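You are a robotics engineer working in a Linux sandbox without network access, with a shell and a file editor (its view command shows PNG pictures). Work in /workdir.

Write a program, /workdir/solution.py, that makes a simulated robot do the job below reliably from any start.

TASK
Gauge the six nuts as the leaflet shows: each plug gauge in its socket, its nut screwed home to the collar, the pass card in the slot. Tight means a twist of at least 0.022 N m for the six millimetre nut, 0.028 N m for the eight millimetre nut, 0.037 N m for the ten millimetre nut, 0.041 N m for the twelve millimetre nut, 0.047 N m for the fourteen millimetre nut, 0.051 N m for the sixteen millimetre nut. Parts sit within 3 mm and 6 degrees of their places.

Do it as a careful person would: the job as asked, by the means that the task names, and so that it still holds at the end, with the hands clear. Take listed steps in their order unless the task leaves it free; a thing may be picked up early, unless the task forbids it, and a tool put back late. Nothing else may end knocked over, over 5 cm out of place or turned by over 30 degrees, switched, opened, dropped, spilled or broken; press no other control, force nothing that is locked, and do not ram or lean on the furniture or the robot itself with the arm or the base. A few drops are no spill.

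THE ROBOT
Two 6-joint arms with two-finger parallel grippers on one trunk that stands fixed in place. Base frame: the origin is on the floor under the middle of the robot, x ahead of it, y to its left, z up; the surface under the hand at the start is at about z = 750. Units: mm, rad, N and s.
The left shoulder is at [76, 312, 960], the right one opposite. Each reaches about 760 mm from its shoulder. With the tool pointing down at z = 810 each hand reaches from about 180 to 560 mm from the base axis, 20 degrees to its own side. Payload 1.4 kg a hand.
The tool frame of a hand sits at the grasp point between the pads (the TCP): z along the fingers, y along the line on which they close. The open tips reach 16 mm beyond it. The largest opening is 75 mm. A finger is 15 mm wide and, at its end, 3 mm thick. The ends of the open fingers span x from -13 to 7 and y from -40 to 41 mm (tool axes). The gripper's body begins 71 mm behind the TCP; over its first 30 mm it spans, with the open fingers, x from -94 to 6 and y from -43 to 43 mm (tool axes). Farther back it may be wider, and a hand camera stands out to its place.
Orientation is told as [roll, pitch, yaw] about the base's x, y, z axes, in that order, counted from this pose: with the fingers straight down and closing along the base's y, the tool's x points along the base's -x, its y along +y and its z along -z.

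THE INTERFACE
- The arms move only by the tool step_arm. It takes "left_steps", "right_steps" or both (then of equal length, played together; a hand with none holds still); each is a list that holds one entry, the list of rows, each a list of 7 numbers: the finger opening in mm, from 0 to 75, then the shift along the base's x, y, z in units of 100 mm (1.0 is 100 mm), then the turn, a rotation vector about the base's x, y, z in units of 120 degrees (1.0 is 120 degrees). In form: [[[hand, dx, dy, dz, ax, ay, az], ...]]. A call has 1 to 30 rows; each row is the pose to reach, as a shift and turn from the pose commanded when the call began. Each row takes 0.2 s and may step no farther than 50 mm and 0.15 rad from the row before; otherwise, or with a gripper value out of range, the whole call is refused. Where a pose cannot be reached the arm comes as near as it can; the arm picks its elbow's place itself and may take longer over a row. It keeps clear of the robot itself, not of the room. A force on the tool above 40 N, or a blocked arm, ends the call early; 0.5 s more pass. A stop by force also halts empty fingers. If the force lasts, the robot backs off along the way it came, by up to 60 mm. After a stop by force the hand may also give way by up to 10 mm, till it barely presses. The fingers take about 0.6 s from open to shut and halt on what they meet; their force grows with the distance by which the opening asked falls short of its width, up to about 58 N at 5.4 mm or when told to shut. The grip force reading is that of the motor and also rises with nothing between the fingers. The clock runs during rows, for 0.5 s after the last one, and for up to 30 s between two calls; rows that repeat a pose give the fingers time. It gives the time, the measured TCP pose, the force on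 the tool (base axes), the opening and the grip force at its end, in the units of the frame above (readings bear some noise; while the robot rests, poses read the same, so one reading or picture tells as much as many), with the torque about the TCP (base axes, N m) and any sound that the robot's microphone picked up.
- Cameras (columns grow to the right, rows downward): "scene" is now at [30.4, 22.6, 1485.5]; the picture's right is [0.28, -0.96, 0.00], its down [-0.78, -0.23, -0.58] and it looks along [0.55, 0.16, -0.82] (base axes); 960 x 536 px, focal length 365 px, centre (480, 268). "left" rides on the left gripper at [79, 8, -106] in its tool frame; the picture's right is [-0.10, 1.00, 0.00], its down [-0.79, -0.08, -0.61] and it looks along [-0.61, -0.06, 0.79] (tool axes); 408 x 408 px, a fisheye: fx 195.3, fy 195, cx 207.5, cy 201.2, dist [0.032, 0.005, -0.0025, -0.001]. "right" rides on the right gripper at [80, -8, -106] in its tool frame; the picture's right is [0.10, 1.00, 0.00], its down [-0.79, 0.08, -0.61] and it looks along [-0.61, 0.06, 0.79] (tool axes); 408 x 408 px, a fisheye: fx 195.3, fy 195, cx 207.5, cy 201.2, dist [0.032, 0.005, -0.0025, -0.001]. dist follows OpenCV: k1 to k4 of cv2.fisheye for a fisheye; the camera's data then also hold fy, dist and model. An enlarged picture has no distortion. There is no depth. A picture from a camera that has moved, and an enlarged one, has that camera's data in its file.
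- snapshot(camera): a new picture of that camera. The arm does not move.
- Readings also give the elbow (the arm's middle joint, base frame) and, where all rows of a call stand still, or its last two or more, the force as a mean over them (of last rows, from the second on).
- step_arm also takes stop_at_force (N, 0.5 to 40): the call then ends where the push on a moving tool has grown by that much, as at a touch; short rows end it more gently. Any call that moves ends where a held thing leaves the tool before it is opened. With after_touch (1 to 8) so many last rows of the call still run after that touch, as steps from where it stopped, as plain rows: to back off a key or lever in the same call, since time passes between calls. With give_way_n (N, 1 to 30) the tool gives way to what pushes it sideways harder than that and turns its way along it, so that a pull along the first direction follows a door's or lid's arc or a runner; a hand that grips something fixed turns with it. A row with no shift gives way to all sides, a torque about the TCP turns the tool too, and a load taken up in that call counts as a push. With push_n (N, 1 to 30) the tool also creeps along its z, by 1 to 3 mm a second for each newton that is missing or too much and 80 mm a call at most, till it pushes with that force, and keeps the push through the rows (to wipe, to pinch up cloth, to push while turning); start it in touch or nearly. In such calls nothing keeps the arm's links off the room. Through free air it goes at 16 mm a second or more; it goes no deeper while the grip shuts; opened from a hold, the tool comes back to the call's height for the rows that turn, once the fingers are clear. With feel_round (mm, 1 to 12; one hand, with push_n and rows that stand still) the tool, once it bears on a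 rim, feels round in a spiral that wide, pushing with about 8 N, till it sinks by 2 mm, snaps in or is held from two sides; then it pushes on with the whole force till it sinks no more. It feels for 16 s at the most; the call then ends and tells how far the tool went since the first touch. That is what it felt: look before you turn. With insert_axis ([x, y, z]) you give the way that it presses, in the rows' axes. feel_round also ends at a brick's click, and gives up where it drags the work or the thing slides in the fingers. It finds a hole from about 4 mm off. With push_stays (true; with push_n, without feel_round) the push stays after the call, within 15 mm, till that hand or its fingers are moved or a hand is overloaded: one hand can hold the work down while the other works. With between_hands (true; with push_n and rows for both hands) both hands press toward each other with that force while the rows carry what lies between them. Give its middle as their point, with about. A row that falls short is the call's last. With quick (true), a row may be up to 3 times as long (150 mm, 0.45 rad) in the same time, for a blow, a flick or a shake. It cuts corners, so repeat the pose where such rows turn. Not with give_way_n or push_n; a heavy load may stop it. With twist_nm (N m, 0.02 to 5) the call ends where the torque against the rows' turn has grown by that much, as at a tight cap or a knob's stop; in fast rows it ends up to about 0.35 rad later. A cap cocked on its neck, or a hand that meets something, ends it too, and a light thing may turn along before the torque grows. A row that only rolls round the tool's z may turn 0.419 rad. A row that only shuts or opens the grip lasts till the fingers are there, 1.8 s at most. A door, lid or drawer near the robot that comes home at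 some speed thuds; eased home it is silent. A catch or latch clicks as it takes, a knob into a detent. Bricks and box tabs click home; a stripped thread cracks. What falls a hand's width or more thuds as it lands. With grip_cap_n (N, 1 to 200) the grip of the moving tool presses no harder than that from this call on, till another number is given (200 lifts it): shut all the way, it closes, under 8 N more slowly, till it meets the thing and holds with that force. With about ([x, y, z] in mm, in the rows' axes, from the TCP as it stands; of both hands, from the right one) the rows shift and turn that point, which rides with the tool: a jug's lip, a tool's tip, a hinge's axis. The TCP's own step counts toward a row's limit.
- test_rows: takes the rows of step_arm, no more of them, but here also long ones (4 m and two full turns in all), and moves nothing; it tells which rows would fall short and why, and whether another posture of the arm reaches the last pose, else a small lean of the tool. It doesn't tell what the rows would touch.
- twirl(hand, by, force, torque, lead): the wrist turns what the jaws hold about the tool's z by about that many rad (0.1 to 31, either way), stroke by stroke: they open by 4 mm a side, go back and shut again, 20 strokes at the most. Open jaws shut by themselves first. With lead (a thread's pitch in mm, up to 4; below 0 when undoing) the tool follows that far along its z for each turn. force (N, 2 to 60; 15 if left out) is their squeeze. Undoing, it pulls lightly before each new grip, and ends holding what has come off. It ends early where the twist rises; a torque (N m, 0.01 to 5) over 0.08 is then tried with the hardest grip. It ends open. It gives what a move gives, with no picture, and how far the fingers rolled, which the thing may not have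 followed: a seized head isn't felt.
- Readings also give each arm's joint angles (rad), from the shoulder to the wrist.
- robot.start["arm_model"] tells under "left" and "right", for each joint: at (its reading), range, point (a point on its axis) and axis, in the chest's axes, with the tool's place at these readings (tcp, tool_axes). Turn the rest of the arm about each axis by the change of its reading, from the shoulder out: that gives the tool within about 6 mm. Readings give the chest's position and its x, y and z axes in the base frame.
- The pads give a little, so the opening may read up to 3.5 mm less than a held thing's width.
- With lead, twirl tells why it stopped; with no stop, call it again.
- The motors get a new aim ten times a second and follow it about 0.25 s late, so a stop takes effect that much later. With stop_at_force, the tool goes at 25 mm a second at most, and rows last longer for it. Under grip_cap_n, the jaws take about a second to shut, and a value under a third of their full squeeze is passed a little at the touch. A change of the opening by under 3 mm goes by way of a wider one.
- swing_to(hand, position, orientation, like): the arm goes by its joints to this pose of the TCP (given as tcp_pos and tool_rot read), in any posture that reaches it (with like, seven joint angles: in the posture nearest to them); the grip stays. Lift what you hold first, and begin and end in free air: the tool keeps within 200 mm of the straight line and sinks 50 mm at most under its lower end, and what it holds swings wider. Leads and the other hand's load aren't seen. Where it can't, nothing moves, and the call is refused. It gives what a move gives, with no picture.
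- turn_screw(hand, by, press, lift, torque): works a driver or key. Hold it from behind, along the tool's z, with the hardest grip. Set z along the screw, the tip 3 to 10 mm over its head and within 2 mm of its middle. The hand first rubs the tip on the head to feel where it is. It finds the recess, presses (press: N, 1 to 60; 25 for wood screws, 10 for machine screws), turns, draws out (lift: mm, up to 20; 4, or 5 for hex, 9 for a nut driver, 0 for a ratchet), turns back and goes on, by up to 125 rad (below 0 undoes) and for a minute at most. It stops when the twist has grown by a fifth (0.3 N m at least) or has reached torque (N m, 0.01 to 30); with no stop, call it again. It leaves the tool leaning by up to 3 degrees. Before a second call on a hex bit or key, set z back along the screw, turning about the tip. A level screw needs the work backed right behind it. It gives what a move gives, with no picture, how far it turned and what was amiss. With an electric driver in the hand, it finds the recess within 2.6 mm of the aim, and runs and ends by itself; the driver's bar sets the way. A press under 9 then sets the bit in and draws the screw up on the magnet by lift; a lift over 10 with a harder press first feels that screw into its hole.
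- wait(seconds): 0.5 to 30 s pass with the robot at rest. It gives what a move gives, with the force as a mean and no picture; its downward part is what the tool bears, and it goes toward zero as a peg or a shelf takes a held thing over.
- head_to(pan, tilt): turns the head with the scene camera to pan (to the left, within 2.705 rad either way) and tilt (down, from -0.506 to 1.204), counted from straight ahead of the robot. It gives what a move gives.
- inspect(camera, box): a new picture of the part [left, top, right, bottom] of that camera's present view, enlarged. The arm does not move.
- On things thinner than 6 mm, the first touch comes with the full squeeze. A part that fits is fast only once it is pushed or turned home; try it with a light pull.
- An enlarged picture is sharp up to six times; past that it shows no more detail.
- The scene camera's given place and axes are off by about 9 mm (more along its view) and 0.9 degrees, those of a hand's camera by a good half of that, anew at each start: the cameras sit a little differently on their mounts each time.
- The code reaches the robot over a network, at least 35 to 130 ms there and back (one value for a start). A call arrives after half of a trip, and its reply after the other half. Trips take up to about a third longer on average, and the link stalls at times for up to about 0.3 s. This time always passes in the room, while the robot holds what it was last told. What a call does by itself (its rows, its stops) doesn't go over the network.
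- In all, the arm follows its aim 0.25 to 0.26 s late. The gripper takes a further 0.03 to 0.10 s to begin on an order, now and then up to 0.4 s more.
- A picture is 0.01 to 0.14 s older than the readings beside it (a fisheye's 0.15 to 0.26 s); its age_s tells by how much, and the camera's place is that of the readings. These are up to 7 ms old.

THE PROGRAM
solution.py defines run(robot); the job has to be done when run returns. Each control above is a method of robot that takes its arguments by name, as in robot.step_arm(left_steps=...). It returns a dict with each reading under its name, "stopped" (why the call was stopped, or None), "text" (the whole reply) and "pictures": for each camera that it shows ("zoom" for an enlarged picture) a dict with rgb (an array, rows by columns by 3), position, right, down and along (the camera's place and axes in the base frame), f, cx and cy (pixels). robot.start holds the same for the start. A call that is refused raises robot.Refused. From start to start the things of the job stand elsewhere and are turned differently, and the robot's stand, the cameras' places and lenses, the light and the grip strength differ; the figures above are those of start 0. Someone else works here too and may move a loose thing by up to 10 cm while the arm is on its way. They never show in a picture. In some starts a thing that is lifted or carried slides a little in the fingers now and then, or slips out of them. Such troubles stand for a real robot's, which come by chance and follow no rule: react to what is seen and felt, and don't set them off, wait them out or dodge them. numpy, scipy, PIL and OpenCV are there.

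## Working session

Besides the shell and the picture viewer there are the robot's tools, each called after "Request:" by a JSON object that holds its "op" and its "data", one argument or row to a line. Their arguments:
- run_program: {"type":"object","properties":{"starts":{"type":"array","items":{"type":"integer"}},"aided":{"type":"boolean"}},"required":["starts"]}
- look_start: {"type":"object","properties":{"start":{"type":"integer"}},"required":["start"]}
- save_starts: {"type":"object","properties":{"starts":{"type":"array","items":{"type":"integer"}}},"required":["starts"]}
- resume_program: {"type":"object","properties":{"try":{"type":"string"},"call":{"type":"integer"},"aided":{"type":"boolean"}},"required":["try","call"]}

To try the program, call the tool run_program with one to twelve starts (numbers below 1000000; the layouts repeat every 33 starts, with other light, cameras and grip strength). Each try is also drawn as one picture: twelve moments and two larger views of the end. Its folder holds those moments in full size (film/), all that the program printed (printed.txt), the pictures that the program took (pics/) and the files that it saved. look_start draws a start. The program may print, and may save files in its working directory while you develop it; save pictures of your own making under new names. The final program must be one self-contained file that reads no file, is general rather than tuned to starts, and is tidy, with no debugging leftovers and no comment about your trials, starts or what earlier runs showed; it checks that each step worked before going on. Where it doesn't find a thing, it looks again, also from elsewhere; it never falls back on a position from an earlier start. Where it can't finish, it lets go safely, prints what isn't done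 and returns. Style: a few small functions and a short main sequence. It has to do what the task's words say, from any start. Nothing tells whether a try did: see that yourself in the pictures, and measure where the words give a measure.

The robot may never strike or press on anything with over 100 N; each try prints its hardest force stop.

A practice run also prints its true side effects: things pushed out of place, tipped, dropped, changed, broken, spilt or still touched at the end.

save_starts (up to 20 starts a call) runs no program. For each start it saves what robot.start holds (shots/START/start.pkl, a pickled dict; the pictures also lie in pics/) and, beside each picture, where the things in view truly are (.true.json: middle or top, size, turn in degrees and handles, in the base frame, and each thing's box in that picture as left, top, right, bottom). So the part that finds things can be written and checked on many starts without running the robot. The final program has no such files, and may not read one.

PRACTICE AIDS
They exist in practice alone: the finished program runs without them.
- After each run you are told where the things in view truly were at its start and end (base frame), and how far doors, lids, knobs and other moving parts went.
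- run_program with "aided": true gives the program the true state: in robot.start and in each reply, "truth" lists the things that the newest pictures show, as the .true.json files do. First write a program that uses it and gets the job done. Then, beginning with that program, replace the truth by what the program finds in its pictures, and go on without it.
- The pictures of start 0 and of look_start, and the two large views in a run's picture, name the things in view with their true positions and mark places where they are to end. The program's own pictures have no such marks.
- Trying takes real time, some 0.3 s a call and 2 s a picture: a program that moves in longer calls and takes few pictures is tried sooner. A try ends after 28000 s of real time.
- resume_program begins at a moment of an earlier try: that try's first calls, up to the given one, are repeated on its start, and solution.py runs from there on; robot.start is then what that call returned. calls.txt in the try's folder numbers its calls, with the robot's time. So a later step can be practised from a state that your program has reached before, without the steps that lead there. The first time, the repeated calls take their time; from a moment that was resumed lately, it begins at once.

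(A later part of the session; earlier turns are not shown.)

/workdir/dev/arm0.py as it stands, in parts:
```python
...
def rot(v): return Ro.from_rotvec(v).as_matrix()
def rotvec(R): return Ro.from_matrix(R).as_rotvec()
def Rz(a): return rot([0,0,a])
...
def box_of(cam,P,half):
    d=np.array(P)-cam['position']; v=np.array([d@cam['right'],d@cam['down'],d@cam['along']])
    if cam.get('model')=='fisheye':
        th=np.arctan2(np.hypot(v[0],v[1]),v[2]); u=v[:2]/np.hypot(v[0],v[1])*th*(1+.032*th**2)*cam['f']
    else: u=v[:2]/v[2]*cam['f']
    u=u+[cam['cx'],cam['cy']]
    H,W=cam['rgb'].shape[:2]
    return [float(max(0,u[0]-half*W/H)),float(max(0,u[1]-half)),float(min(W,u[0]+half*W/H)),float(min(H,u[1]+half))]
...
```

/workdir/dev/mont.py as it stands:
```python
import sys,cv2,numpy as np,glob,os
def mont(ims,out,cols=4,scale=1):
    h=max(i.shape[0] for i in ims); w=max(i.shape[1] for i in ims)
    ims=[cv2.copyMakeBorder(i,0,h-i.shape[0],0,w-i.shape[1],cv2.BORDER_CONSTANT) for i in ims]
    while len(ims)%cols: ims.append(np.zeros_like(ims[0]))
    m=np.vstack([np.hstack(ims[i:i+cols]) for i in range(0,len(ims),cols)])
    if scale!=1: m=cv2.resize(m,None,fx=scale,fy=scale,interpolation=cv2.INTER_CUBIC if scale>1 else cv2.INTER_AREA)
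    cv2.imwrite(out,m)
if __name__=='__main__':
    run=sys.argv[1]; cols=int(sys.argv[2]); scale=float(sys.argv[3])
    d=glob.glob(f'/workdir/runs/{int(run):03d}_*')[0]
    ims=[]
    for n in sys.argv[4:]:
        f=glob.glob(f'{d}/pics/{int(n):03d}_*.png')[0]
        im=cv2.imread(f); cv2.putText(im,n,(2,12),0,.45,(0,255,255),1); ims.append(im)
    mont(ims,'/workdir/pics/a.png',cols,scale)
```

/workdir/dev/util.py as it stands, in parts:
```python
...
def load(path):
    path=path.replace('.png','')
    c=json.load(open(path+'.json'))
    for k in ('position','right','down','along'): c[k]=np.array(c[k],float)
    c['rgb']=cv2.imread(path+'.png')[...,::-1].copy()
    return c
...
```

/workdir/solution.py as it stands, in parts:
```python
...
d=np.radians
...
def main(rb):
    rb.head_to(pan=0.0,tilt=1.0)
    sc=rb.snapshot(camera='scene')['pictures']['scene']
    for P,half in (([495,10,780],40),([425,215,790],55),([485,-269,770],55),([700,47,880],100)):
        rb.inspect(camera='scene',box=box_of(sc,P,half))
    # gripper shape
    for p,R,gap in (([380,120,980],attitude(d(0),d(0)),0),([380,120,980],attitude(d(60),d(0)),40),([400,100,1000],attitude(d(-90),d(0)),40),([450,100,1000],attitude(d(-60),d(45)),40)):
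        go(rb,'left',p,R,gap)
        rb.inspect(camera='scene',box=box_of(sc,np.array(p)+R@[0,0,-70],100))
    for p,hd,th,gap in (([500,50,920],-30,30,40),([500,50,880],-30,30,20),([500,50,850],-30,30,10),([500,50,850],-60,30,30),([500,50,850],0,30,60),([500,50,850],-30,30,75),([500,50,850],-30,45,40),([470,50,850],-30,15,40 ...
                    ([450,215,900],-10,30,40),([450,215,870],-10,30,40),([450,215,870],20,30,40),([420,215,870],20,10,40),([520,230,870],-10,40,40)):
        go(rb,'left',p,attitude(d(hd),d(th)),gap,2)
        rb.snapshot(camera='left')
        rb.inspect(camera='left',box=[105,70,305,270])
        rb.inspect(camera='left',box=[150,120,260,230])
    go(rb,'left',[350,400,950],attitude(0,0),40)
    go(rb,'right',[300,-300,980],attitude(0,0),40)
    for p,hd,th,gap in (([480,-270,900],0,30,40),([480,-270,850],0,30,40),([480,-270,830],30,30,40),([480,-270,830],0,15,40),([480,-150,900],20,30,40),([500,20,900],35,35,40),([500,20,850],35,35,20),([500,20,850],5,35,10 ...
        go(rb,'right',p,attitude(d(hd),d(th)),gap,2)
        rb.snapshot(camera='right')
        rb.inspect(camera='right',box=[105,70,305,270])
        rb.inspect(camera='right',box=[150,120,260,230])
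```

View /workdir/pics/b.png

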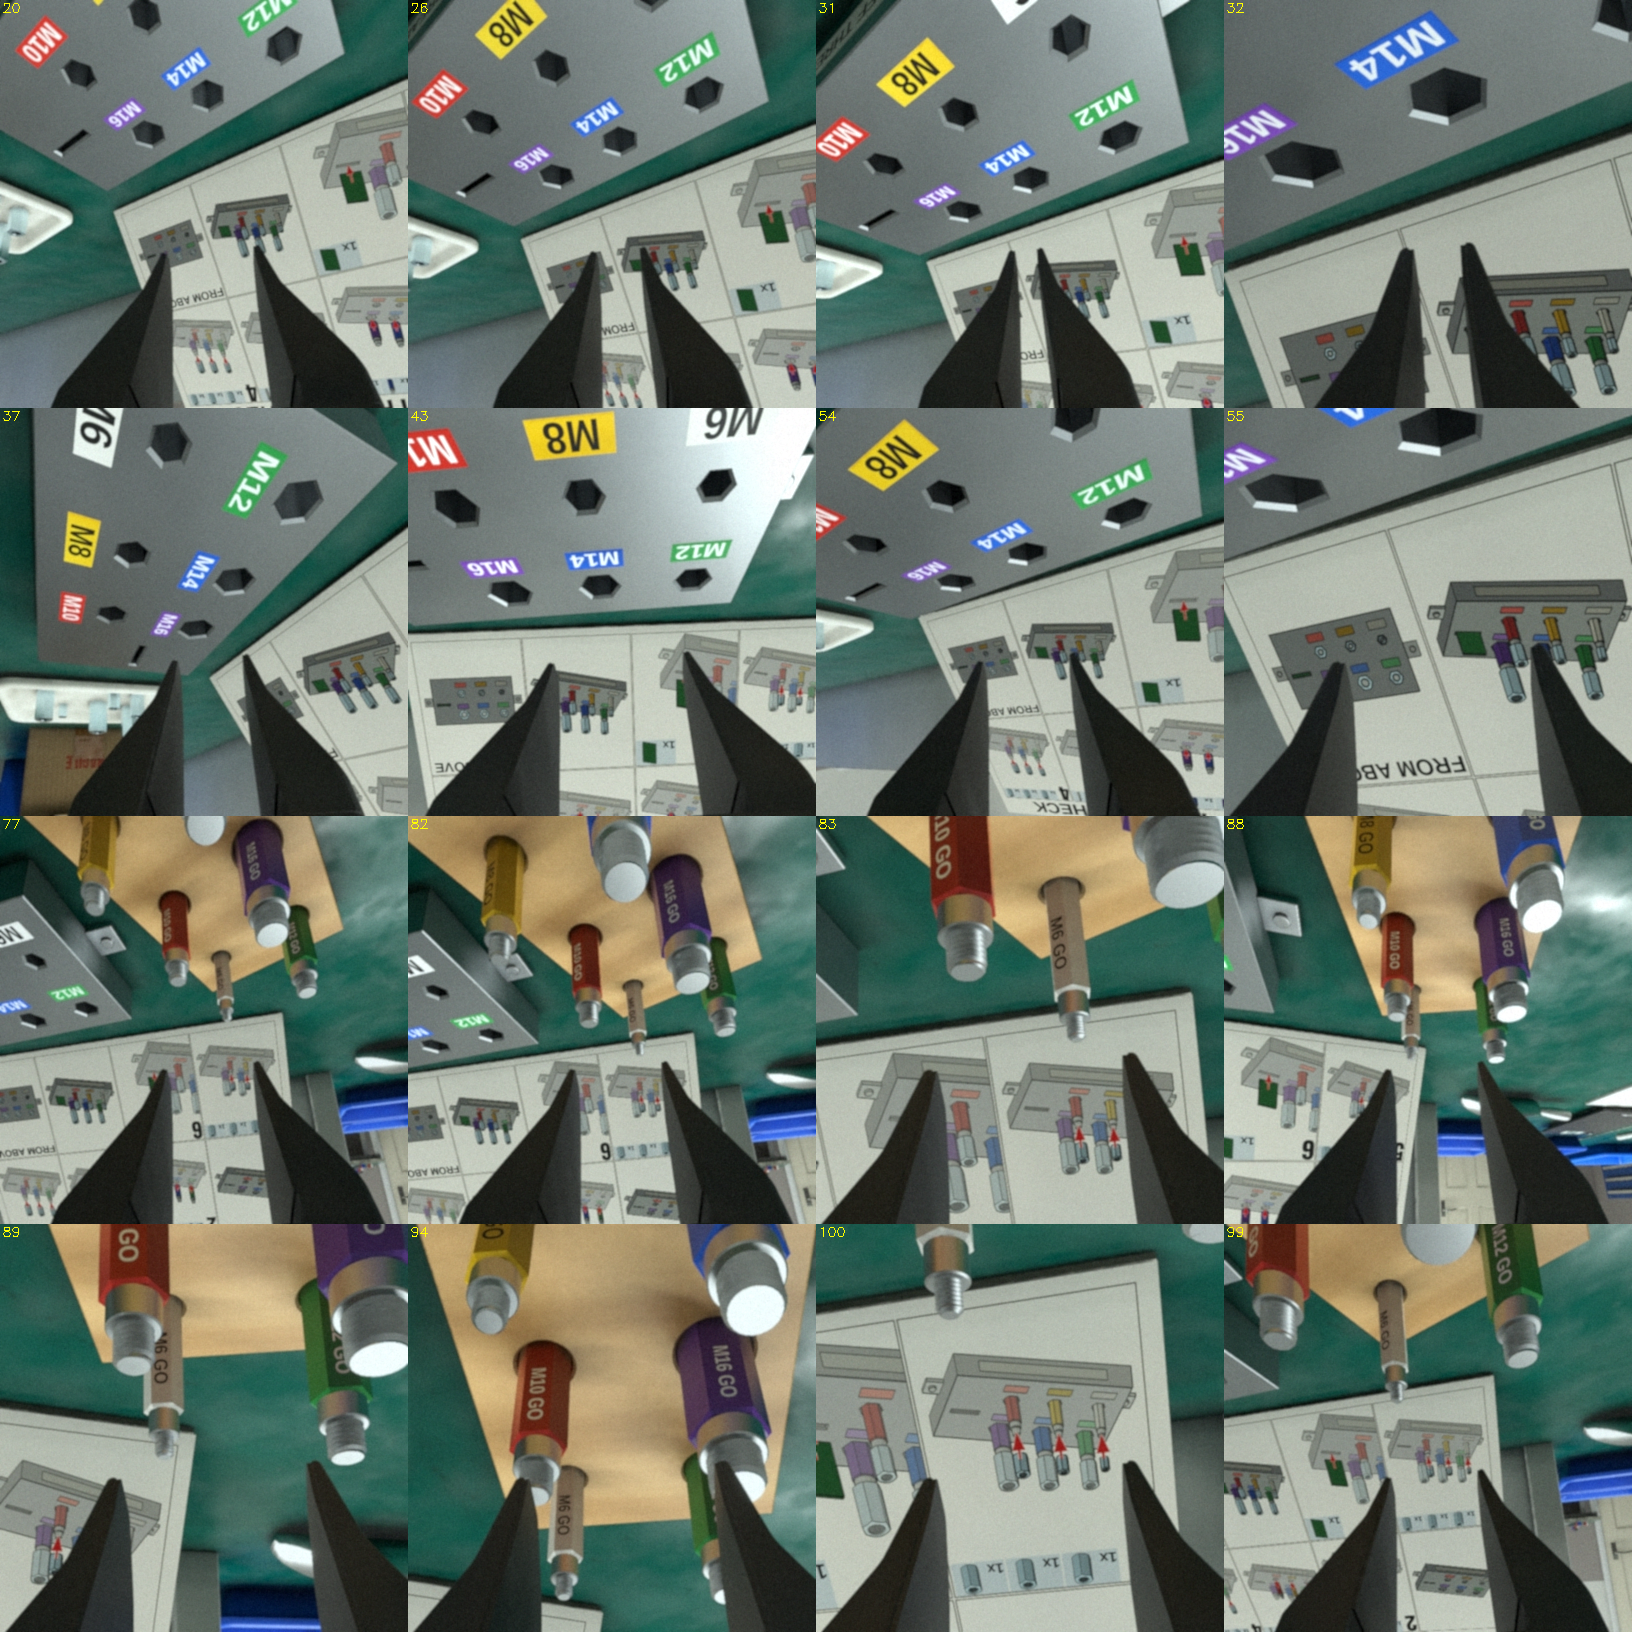

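View /workdir/pics/a.png

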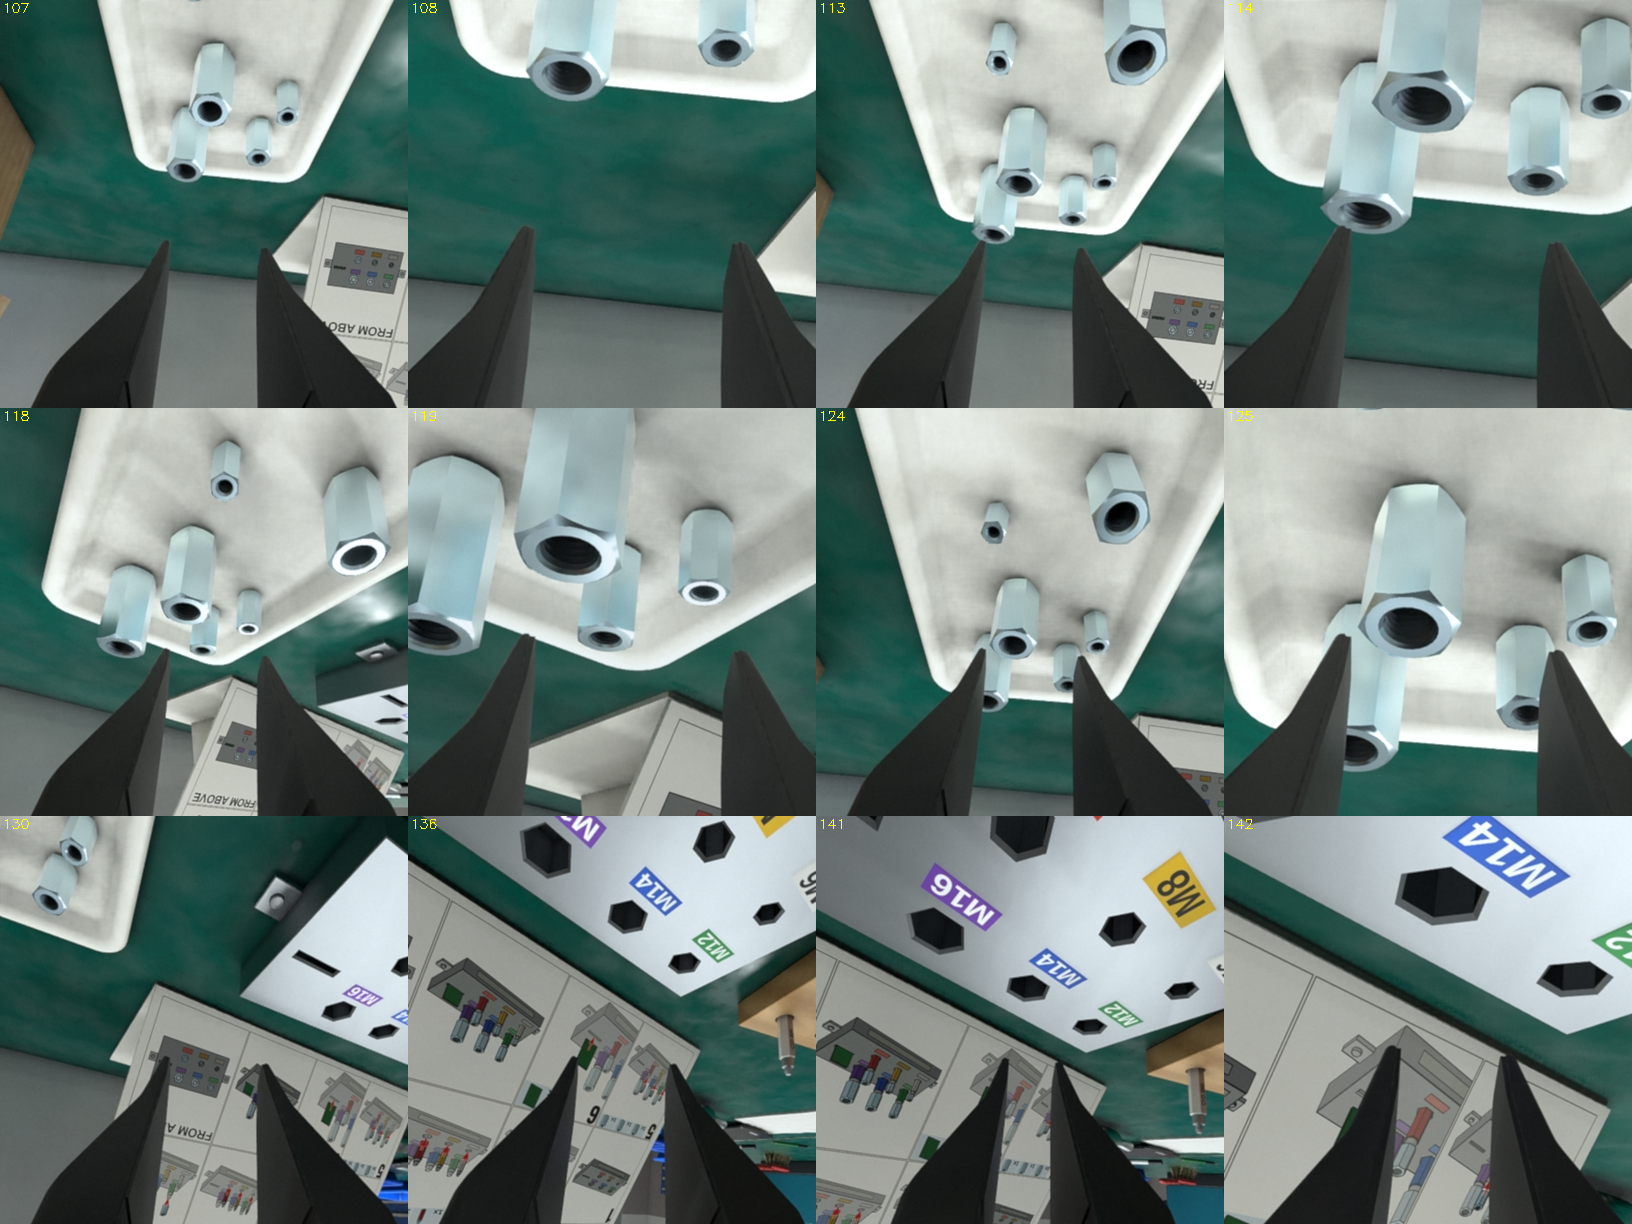

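```bash
cd /workdir/dev; cat > vis0.py <<'EOF'
import numpy as np, cv2, pickle
from scipy.spatial.transform import Rotation as Ro
from scipy.optimize import least_squares
from arm0 import *
def frame(R=np.eye(3),p=(0,0,0)):
    T=np.eye(4); T[:3,:3]=R; T[:3,3]=p; return T
def nudge(x): return frame(rot(x[3:6]),x[:3])
def unnudge(T): return np.r_[T[:3,3],rotvec(T[:3,:3])]
inv=np.linalg.inv
def apply(T,P): return P@T[:3,:3].T+T[:3,3]
class View:
    def __init__(s,pic):
        R=np.array([pic['right'],pic['down'],pic['along']]).T
        s.T=frame(Ro.from_matrix(R).as_matrix(),pic['position']); s.f=pic['f']; s.c=np.array([pic['cx'],pic['cy']])
        s.rgb=pic['rgb']; s.img=cv2.GaussianBlur(pic['rgb'].astype(np.float32),(0,0),.7); s.size=np.array(s.rgb.shape[1::-1])
    def px(s,Pc): return Pc[...,:2]/np.maximum(Pc[...,2:],1)*s.f+s.c-.5
    def sample(s,uv):
        uv=uv.astype(np.float32); return cv2.remap(s.img,uv[...,0],uv[...,1],cv2.INTER_LINEAR,borderMode=cv2.BORDER_REPLICATE)
    def edges(s,uv,n,reach):
        k=np.arange(-reach-2,reach+2.01,.5); t=np.stack([-n[:,1],n[:,0]],1)
        prof=sum(s.sample(uv[:,None]+k[None,:,None]*n[:,None]+o*t[:,None]) for o in (-1.2,0,1.2))/3
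        g=np.linalg.norm(prof[:,4:]-prof[:,:-4],axis=2)/2; k=k[2:-2]
        peak=(g[:,1:-1]>=g[:,:-2])&(g[:,1:-1]>g[:,2:])
        sc=peak*g[:,1:-1]/(g[:,1:-1]+15)*np.exp(-.5*(k[1:-1]/reach*1.3)**2)
        i=sc.argmax(1)+1; r=np.arange(len(i)); a,b,c=g[r,i-1],g[r,i],g[r,i+1]
        off=k[i]+.5*.5*(a-c)/np.minimum(a-2*b+c,-1e-6)
        return np.where(sc.max(1)>0,off,0), np.where(sc.max(1)>0,b,0)
def poly(pts,n,closed=True,trim=.12):
    pts=np.array(pts,float); a=pts if closed else pts[:-1]; b=np.roll(pts,-1,0) if closed else pts[1:]
    t=np.linspace(trim,1-trim,n)[None,:,None]
    P=(a[:,None]*(1-t)+b[:,None]*t).reshape(-1,3); D=np.repeat((b-a)/np.linalg.norm(b-a,axis=1,keepdims=True),n,0)
    return np.hstack([P,D])
def rect(u,v,w,h,z=0): return [(u-w/2,v-h/2,z),(u+w/2,v-h/2,z),(u+w/2,v+h/2,z),(u-w/2,v+h/2,z)]
def hexa(u,v,af,z=0,a0=0): return [(u+af/3**.5*np.cos(a+a0),v+af/3**.5*np.sin(a+a0),z) for a in np.arange(6)*np.pi/3]
def match(view,Tco,E,reach):
    uv=view.px(apply(Tco,E[:,:3])); d=view.px(apply(Tco,E[:,:3]+.1*E[:,3:]))-uv
    n=np.stack([d[:,1],-d[:,0]],1)/np.linalg.norm(d,axis=1,keepdims=True)
    off,g=view.edges(uv,n,reach)
    ok=(uv>3).all(1)&(uv<view.size-4).all(1)&(apply(Tco,E[:,:3])[:,2]>20)
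    return uv+off[:,None]*n,n,ok*(g>3)*g/(g+10),ok
def draw(view,Tco,E,scale=2,w=None,im=None,col=(0,255,0)):
    if im is None: im=cv2.resize(view.rgb[...,::-1],None,fx=scale,fy=scale,interpolation=cv2.INTER_CUBIC)
    uv=(view.px(apply(Tco,E[:,:3]))+.5)*scale-.5
    for i,p in enumerate(uv):
        if np.abs(p).max()<5000: cv2.circle(im,(int(round(p[0]*16)),int(round(p[1]*16))),12,col if w is None or w[i] else (0,0,255),-1,cv2.LINE_AA,4)
    return im
def fitpose(view,Tco,E,reaches=(12,8,5,3,2,2)):
    for reach in reaches:
        q,n,w,ok=match(view,Tco,E,reach); Pc=apply(Tco,E[:,:3])
        f=lambda x: (((view.px(apply(nudge(x),Pc))-q)*n).sum(1)*w)
        x=least_squares(f,np.zeros(6),loss='cauchy',f_scale=reach/5,x_scale=[1,1,1,.01,.01,.01]).x
        Tco=nudge(x)@Tco
    r=((view.px(apply(Tco,E[:,:3]))-q)*n).sum(1)
    good=(w>0)&(abs(r)<1)
    return Tco,good.sum()/max(1,ok.sum()),np.std(r[good]),ok.sum()
def loadlog(run):
    import glob
    return pickle.load(open(glob.glob(f'/workdir/runs/{run:03d}_*')[0]+'/log.pkl','rb'))
def pictures(log):
    out=[];last=None
    for i,(n,k,r) in enumerate(log):
        if 't' in r: last=r
        if n=='inspect': out.append(dict(i=i,cam=k['camera'],pic=r['pictures']['zoom'],state=last,truth=r.get('truth')))
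    return out
EOF
cat > fix0.py <<'EOF'
from vis0 import *
from mont import mont
log=loadlog(4); pics=pictures(log)
SZ=[6,8,10,12,14,16]
def fixture(g):
    E=[poly(rect(0,0,220,g[0]),40,trim=.02)]
    for k,s in enumerate(SZ):
        u=g[1]+g[2]*(k%3); v=g[3] if k<3 else g[4]
        E.append(poly(hexa(u,v,s+g[5]),3,trim=.25))
        E.append(poly(rect(u,v-g[6],g[7],g[8]),6))
    E.append(poly(rect(g[9],g[10],g[11],g[12]),6,trim=.25))
    return np.vstack(E)
g=np.array([130,-80,55,-22,38,9.5,22,30,14,82,8,39,8.5])
v=View(pics[0]['pic'])
Two=frame(Rz(-np.pi/2),[473,7.5,780])
Tco,fr,sd,n=fitpose(v,inv(v.T)@Two,fixture(g),(25,15,12,8,5,3))
print(fr,sd,unnudge(v.T@Tco))
views=[[v,Tco]]
def bundle(views,g):
  for reach in (6,4,3,2,2):
    M=[match(v,T,fixture(g),reach) for v,T in views]
    def f(x):
        E=fixture(x[:len(g)])
        return np.concatenate([((v.px(apply(nudge(x[len(g)+6*i:][:6])@T,E[:,:3]))-q)*n).sum(1)*w for i,((v,T),(q,n,w,ok)) in enumerate(zip(views,M))])
    x=least_squares(f,np.r_[g,np.zeros(6*len(views))],loss='cauchy',f_scale=reach/5,x_scale='jac',max_nfev=10).x
    for i,vt in enumerate(views): vt[1]=nudge(x[len(g)+6*i:][:6])@vt[1]
    g=x[:len(g)]; print(g)
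  return g
g=bundle(views,g)
cv2.imwrite('../pics/a.png',draw(v,views[0][1],fixture(g),1.5))
pickle.dump(g,open('g.pkl','wb'))
EOF
python3 fix0.py
```

```text
0.6628440366972477 0.4359963570802673 [471.68  12.44 783.3   -0.     0.02  -1.56]
[130.  -80.   55.  -22.   38.    9.5  22.   30.   14.   82.    8.   39.    8.5]
[130.   -80.    55.   -22.    38.     9.5   22.    30.    14.    82.41   8.    37.83   8.5 ]
[130.   -80.    55.   -22.    38.     9.5   22.    30.    14.    82.41   8.    37.83   8.5 ]
[130.   -80.    55.   -22.    38.     9.5   22.    30.    14.    82.41   8.    37.83   8.5 ]
[130.   -80.    55.   -22.    38.     9.5   22.    30.    14.    82.41   8.    37.83   8.5 ]
```

View /workdir/pics/a.png

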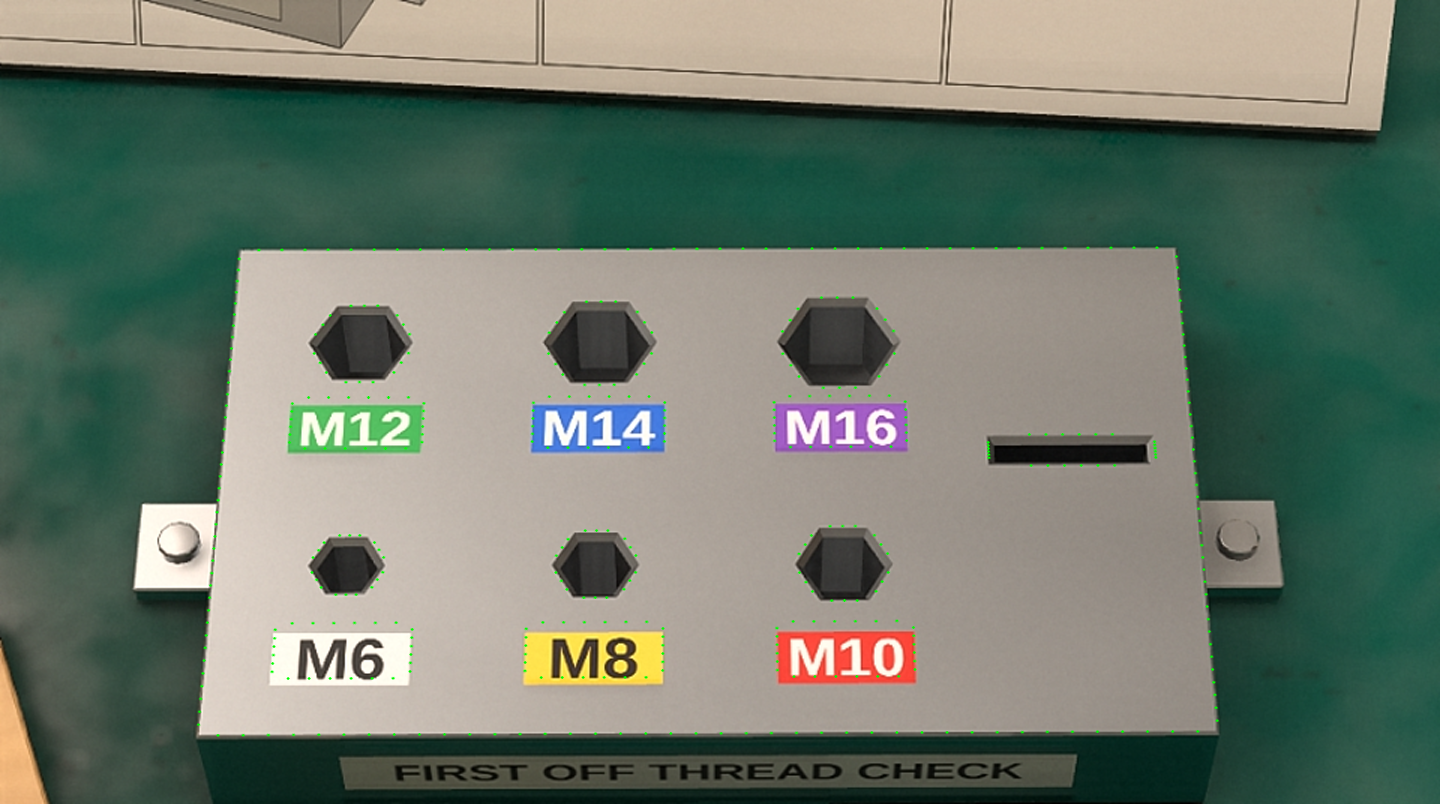

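```bash
cd /workdir/dev; cat >> vis0.py <<'EOF'
def irls(f,x,scale,prior=None,x0=None,its=3,step=None):
    x=np.array(x,float); x0=x.copy() if x0 is None else x0
    prior=np.full(len(x),100.) if prior is None else np.array(prior,float)
    for it in range(its):
        r=f(x); J=np.stack([(f(x+1e-4*e)-r)/1e-4 for e in np.eye(len(x))],1)
        w=1/(1+(r/scale)**2)
        H=(J.T*w)@J+np.diag(1/prior**2)
        x=x-np.linalg.solve(H,(J.T*w)@r+(x-x0)/prior**2)
    return x,H
def fitpose(view,Tco,E,reaches=(12,8,5,3,2,2)):
    for reach in reaches:
        q,n,w,ok=match(view,Tco,E,reach); Pc=apply(Tco,E[:,:3])
        f=lambda x: (((view.px(apply(nudge(x),Pc))-q)*n).sum(1)*w)
        x,H=irls(f,np.zeros(6),reach/5,[20,20,20,.1,.1,.1])
        Tco=nudge(x)@Tco
    r=((view.px(apply(Tco,E[:,:3]))-q)*n).sum(1)
    good=(w>0)&(abs(r)<1)
    return Tco,good.sum()/max(1,ok.sum()),np.std(r[good]),ok.sum()
def edge_maps(view,sigma):
    gx=cv2.Sobel(view.img,cv2.CV_32F,1,0)/8; gy=cv2.Sobel(view.img,cv2.CV_32F,0,1)/8
    mag=np.sqrt((gx**2+gy**2).sum(2))
    out=[]
    for a in np.arange(8)*np.pi/8:
        g=np.linalg.norm(gx*np.cos(a)+gy*np.sin(a),axis=2)
        m=(g/(mag+1e-3))**8*g*g/(g*g+36)
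        m=cv2.dilate(m.astype(np.float32),cv2.getStructuringElement(cv2.MORPH_ELLIPSE,(2*int(sigma)+1,)*2))
        out.append(cv2.GaussianBlur(m,(0,0),sigma))
    out=np.array(out); return out-out.mean(0)
def search(view,Tco,E,spread,rng=np.random.default_rng(0)):
    E=E[rng.permutation(len(E))[:200]]
    A=apply(Tco,E[:,:3]); B=apply(Tco,E[:,:3]+.1*E[:,3:])
    X=np.zeros((1,6)); spread=np.array(spread)
    for sigma,s,n in ((8,1,4000),(5,.3,2000),(3,.12,1500),(2,.05,1000)):
        M=edge_maps(view,sigma)
        X=X[rng.integers(len(X),size=n)]+rng.normal(size=(n,6))*spread*s
        R=Ro.from_rotvec(X[:,3:]).as_matrix().transpose(0,2,1)
        a=view.px(A@R+X[:,None,:3]); d=view.px(B@R+X[:,None,:3])-a
        k=np.round(np.arctan2(-d[...,0],d[...,1])/np.pi*8).astype(int)%8
        ij=np.round(a).astype(int); ok=((ij>=0)&(ij<view.size)).all(2); ij=np.clip(ij,0,view.size-1)
        sc=(M[k,ij[...,1],ij[...,0]]*ok).sum(1)
        X=X[np.argsort(-sc)[:30]]
    return nudge(X[0])@Tco
EOF
cat > fix0.py <<'EOF'
from vis0 import *
from mont import mont
log=loadlog(4); pics=pictures(log)
SZ=[6,8,10,12,14,16]
def fixture(g):
    E=[poly(rect(0,0,220,g[0]),40,trim=.02)]
    for k,s in enumerate(SZ):
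        u=g[1]+g[2]*(k%3); v=g[3] if k<3 else g[4]
        E.append(poly(hexa(u,v,s+g[5]),3,trim=.25))
        E.append(poly(rect(u,v-g[6],g[7],g[8]),6))
    E.append(poly(rect(g[9],g[10],g[11],g[12]),6,trim=.25))
    return np.vstack(E)
g=np.array([130,-80,55,-22,38,9.,24,30,14,82,8,38,8])
if __name__=='__main__':
  v=View(pics[0]['pic'])
  Two=frame(Rz(-np.pi/2),[473,7.5,780])
  Tco,fr,sd,n=fitpose(v,inv(v.T)@Two,fixture(g),(25,15,12,8,5,3))
  print(fr,sd,unnudge(v.T@Tco))
  views=[[v,Tco]]
  Two=frame(Rz(-np.pi/2),[490,10,780]); ims=[]
  for j in list(range(8,28,2))+list(range(48,58,2)):
    v=View(pics[j]['pic']); t0=time.time()
    T=search(v,inv(v.T)@Two,fixture(g),[8,8,8,.05,.05,.05])
    T,fr,sd,n=fitpose(v,T,fixture(g))
    e=unnudge(inv(v.T)@Two@inv(T))
    print(j,pics[j]['cam'],round(fr,2),round(sd,2),n,e[:3],np.degrees(e[3:]),time.time()-t0)
    ims.append(draw(v,T,fixture(g),1))
    if fr>.6: views.append([v,T])
  mont(ims,'../pics/a.png',5)
  for reach in (4,3,2,2):
    M=[match(v,T,fixture(g),reach) for v,T in views]
    def f(x):
        E=fixture(x[:len(g)])
        return np.concatenate([((v.px(apply(nudge(x[len(g)+6*i:][:6])@T,E[:,:3]))-q)*n).sum(1)*w for i,((v,T),(q,n,w,ok)) in enumerate(zip(views,M))])
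    x,H=irls(f,np.r_[g,np.zeros(6*len(views))],reach/5)
    for i,vt in enumerate(views): vt[1]=nudge(x[len(g)+6*i:][:6])@vt[1]
    g=x[:len(g)]; print(g)
EOF
python3 fix0.py
```

```text
0.8555045871559633 0.4308605786740556 [471.47  12.45 783.63  -0.     0.02  -1.56]
8 left 0.87 0.37 277 [-10.62  -5.73  -2.03] [-2.83  1.89  1.18] 0.41036534309387207
10 left 0.84 0.36 325 [-10.95  -5.4   -2.17] [-2.78  1.94  1.28] 0.34474754333496094
12 left 0.85 0.4 351 [-9.34 -5.31 -1.75] [-2.72  1.97  1.05] 0.35454440116882324
14 left 0.78 0.37 393 [-9.16 -1.45 -0.1 ] [-1.05  2.43  2.51] 0.35532140731811523
16 left 0.78 0.34 310 [-8.97 -7.75 -3.74] [-3.44  1.41 -0.59] 0.34307312965393066
18 left 0.82 0.37 358 [-10.06  -4.8   -1.61] [-2.63  1.82  1.09] 0.3473939895629883
20 left 0.84 0.38 316 [-8.62 -2.5  -2.71] [-2.64  1.87  0.9 ] 0.3536972999572754
22 left 0.83 0.42 424 [-9.81 -7.83  0.14] [-2.92  2.29  0.99] 0.3480110168457031
24 left 0.69 0.4 436 [-8.43 -8.9   2.73] [-2.98  2.25  0.86] 0.34630608558654785
26 left 0.85 0.35 306 [-10.96  -5.76  -2.06] [-2.88  1.96  1.22] 0.3573615550994873
48 right 0.88 0.34 233 [-0.34 -3.91  8.9 ] [-0.42  0.08 -2.53] 0.3552703857421875
50 right 0.86 0.34 271 [ 0.33 -4.49  9.33] [-0.53  0.14 -2.68] 0.34410643577575684
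52 right 0.91 0.33 256 [-1.07 -6.98  7.49] [-1.35  0.3  -1.95] 0.36088991165161133
54 right 0.88 0.37 318 [-1.72 -2.06 11.25] [ 0.61  0.12 -3.  ] 0.34554219245910645
56 right 0.88 0.34 278 [-1.79 -5.1   9.55] [-0.48  0.02 -2.58] 0.3448779582977295
[129.72 -80.16  55.18 -21.93  38.25   8.49  23.95  30.09  13.1   82.5    8.05  38.13   6.79]
[129.65 -80.17  55.19 -21.94  38.24   8.5   23.94  30.11  13.1   82.5    7.98  38.13   6.63]
[129.59 -80.17  55.2  -21.95  38.22   8.52  23.94  30.13  13.12  82.55   8.23  38.17   7.12]
[129.6  -80.18  55.2  -21.96  38.22   8.52  23.95  30.13  13.12  82.55   8.27  38.17   7.21]
```

View /workdir/pics/a.png

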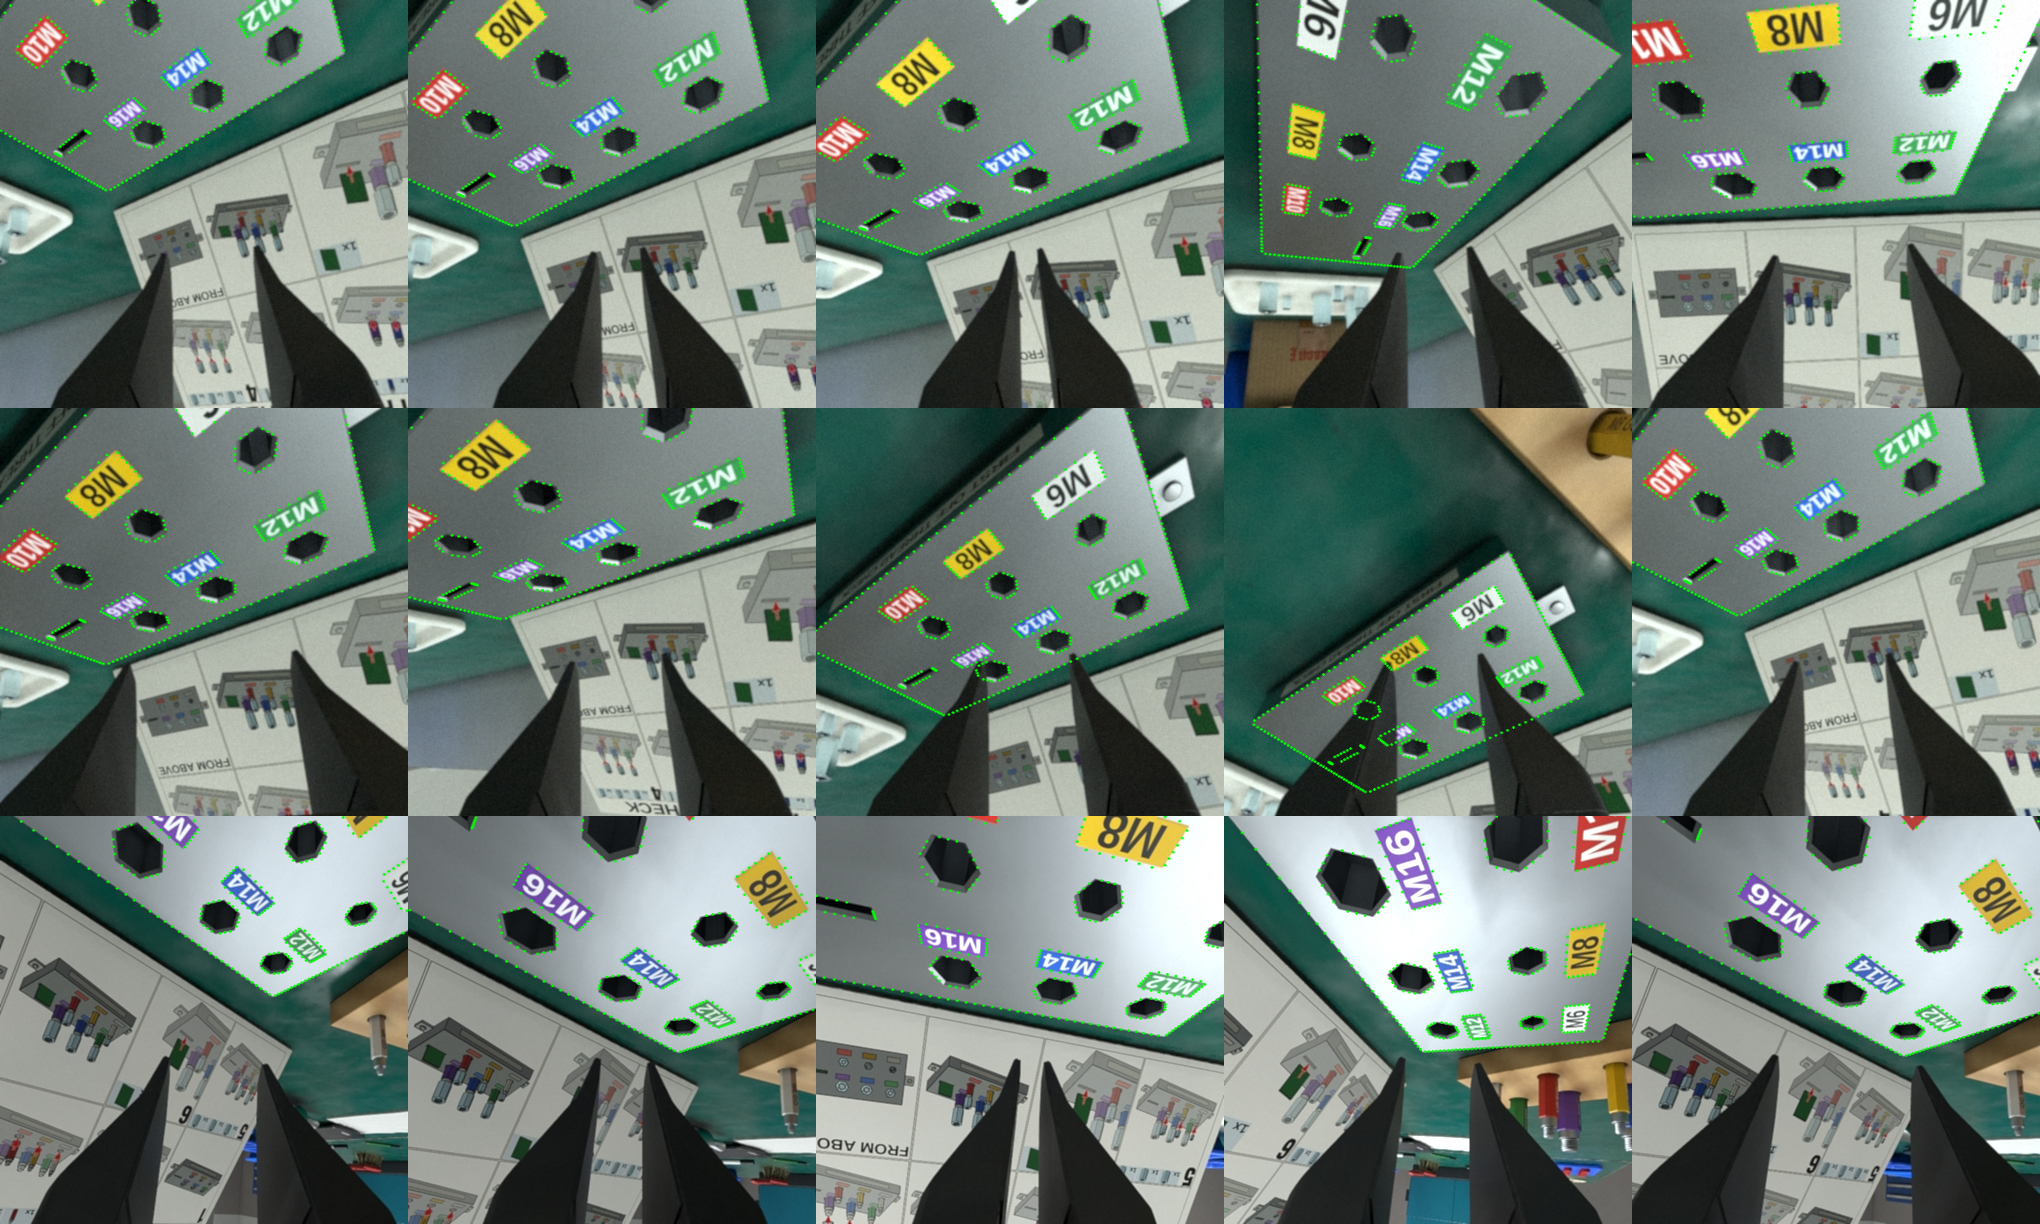

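```bash
cd /workdir/dev; python3 -c "
import cv2,numpy as np
d='../runs/004_start0/pics/'
a=cv2.imread(d+'004_zoom.png')[:,270:690]; b=cv2.imread(d+'005_zoom.png')[:,270:690]
c=cv2.imread(d+'083_zoom.png'); e=cv2.imread(d+'114_zoom.png')
top=cv2.resize(np.hstack([a,b]),None,fx=1.94,fy=1.94,interpolation=cv2.INTER_CUBIC)
bot=cv2.resize(np.hstack([c[::-1,::-1],e[::-1,::-1]]),(top.shape[1],top.shape[1]//2),interpolation=cv2.INTER_CUBIC)
cv2.imwrite('../pics/a.png',np.vstack([top,bot]))"
```

```text
(no output)
```

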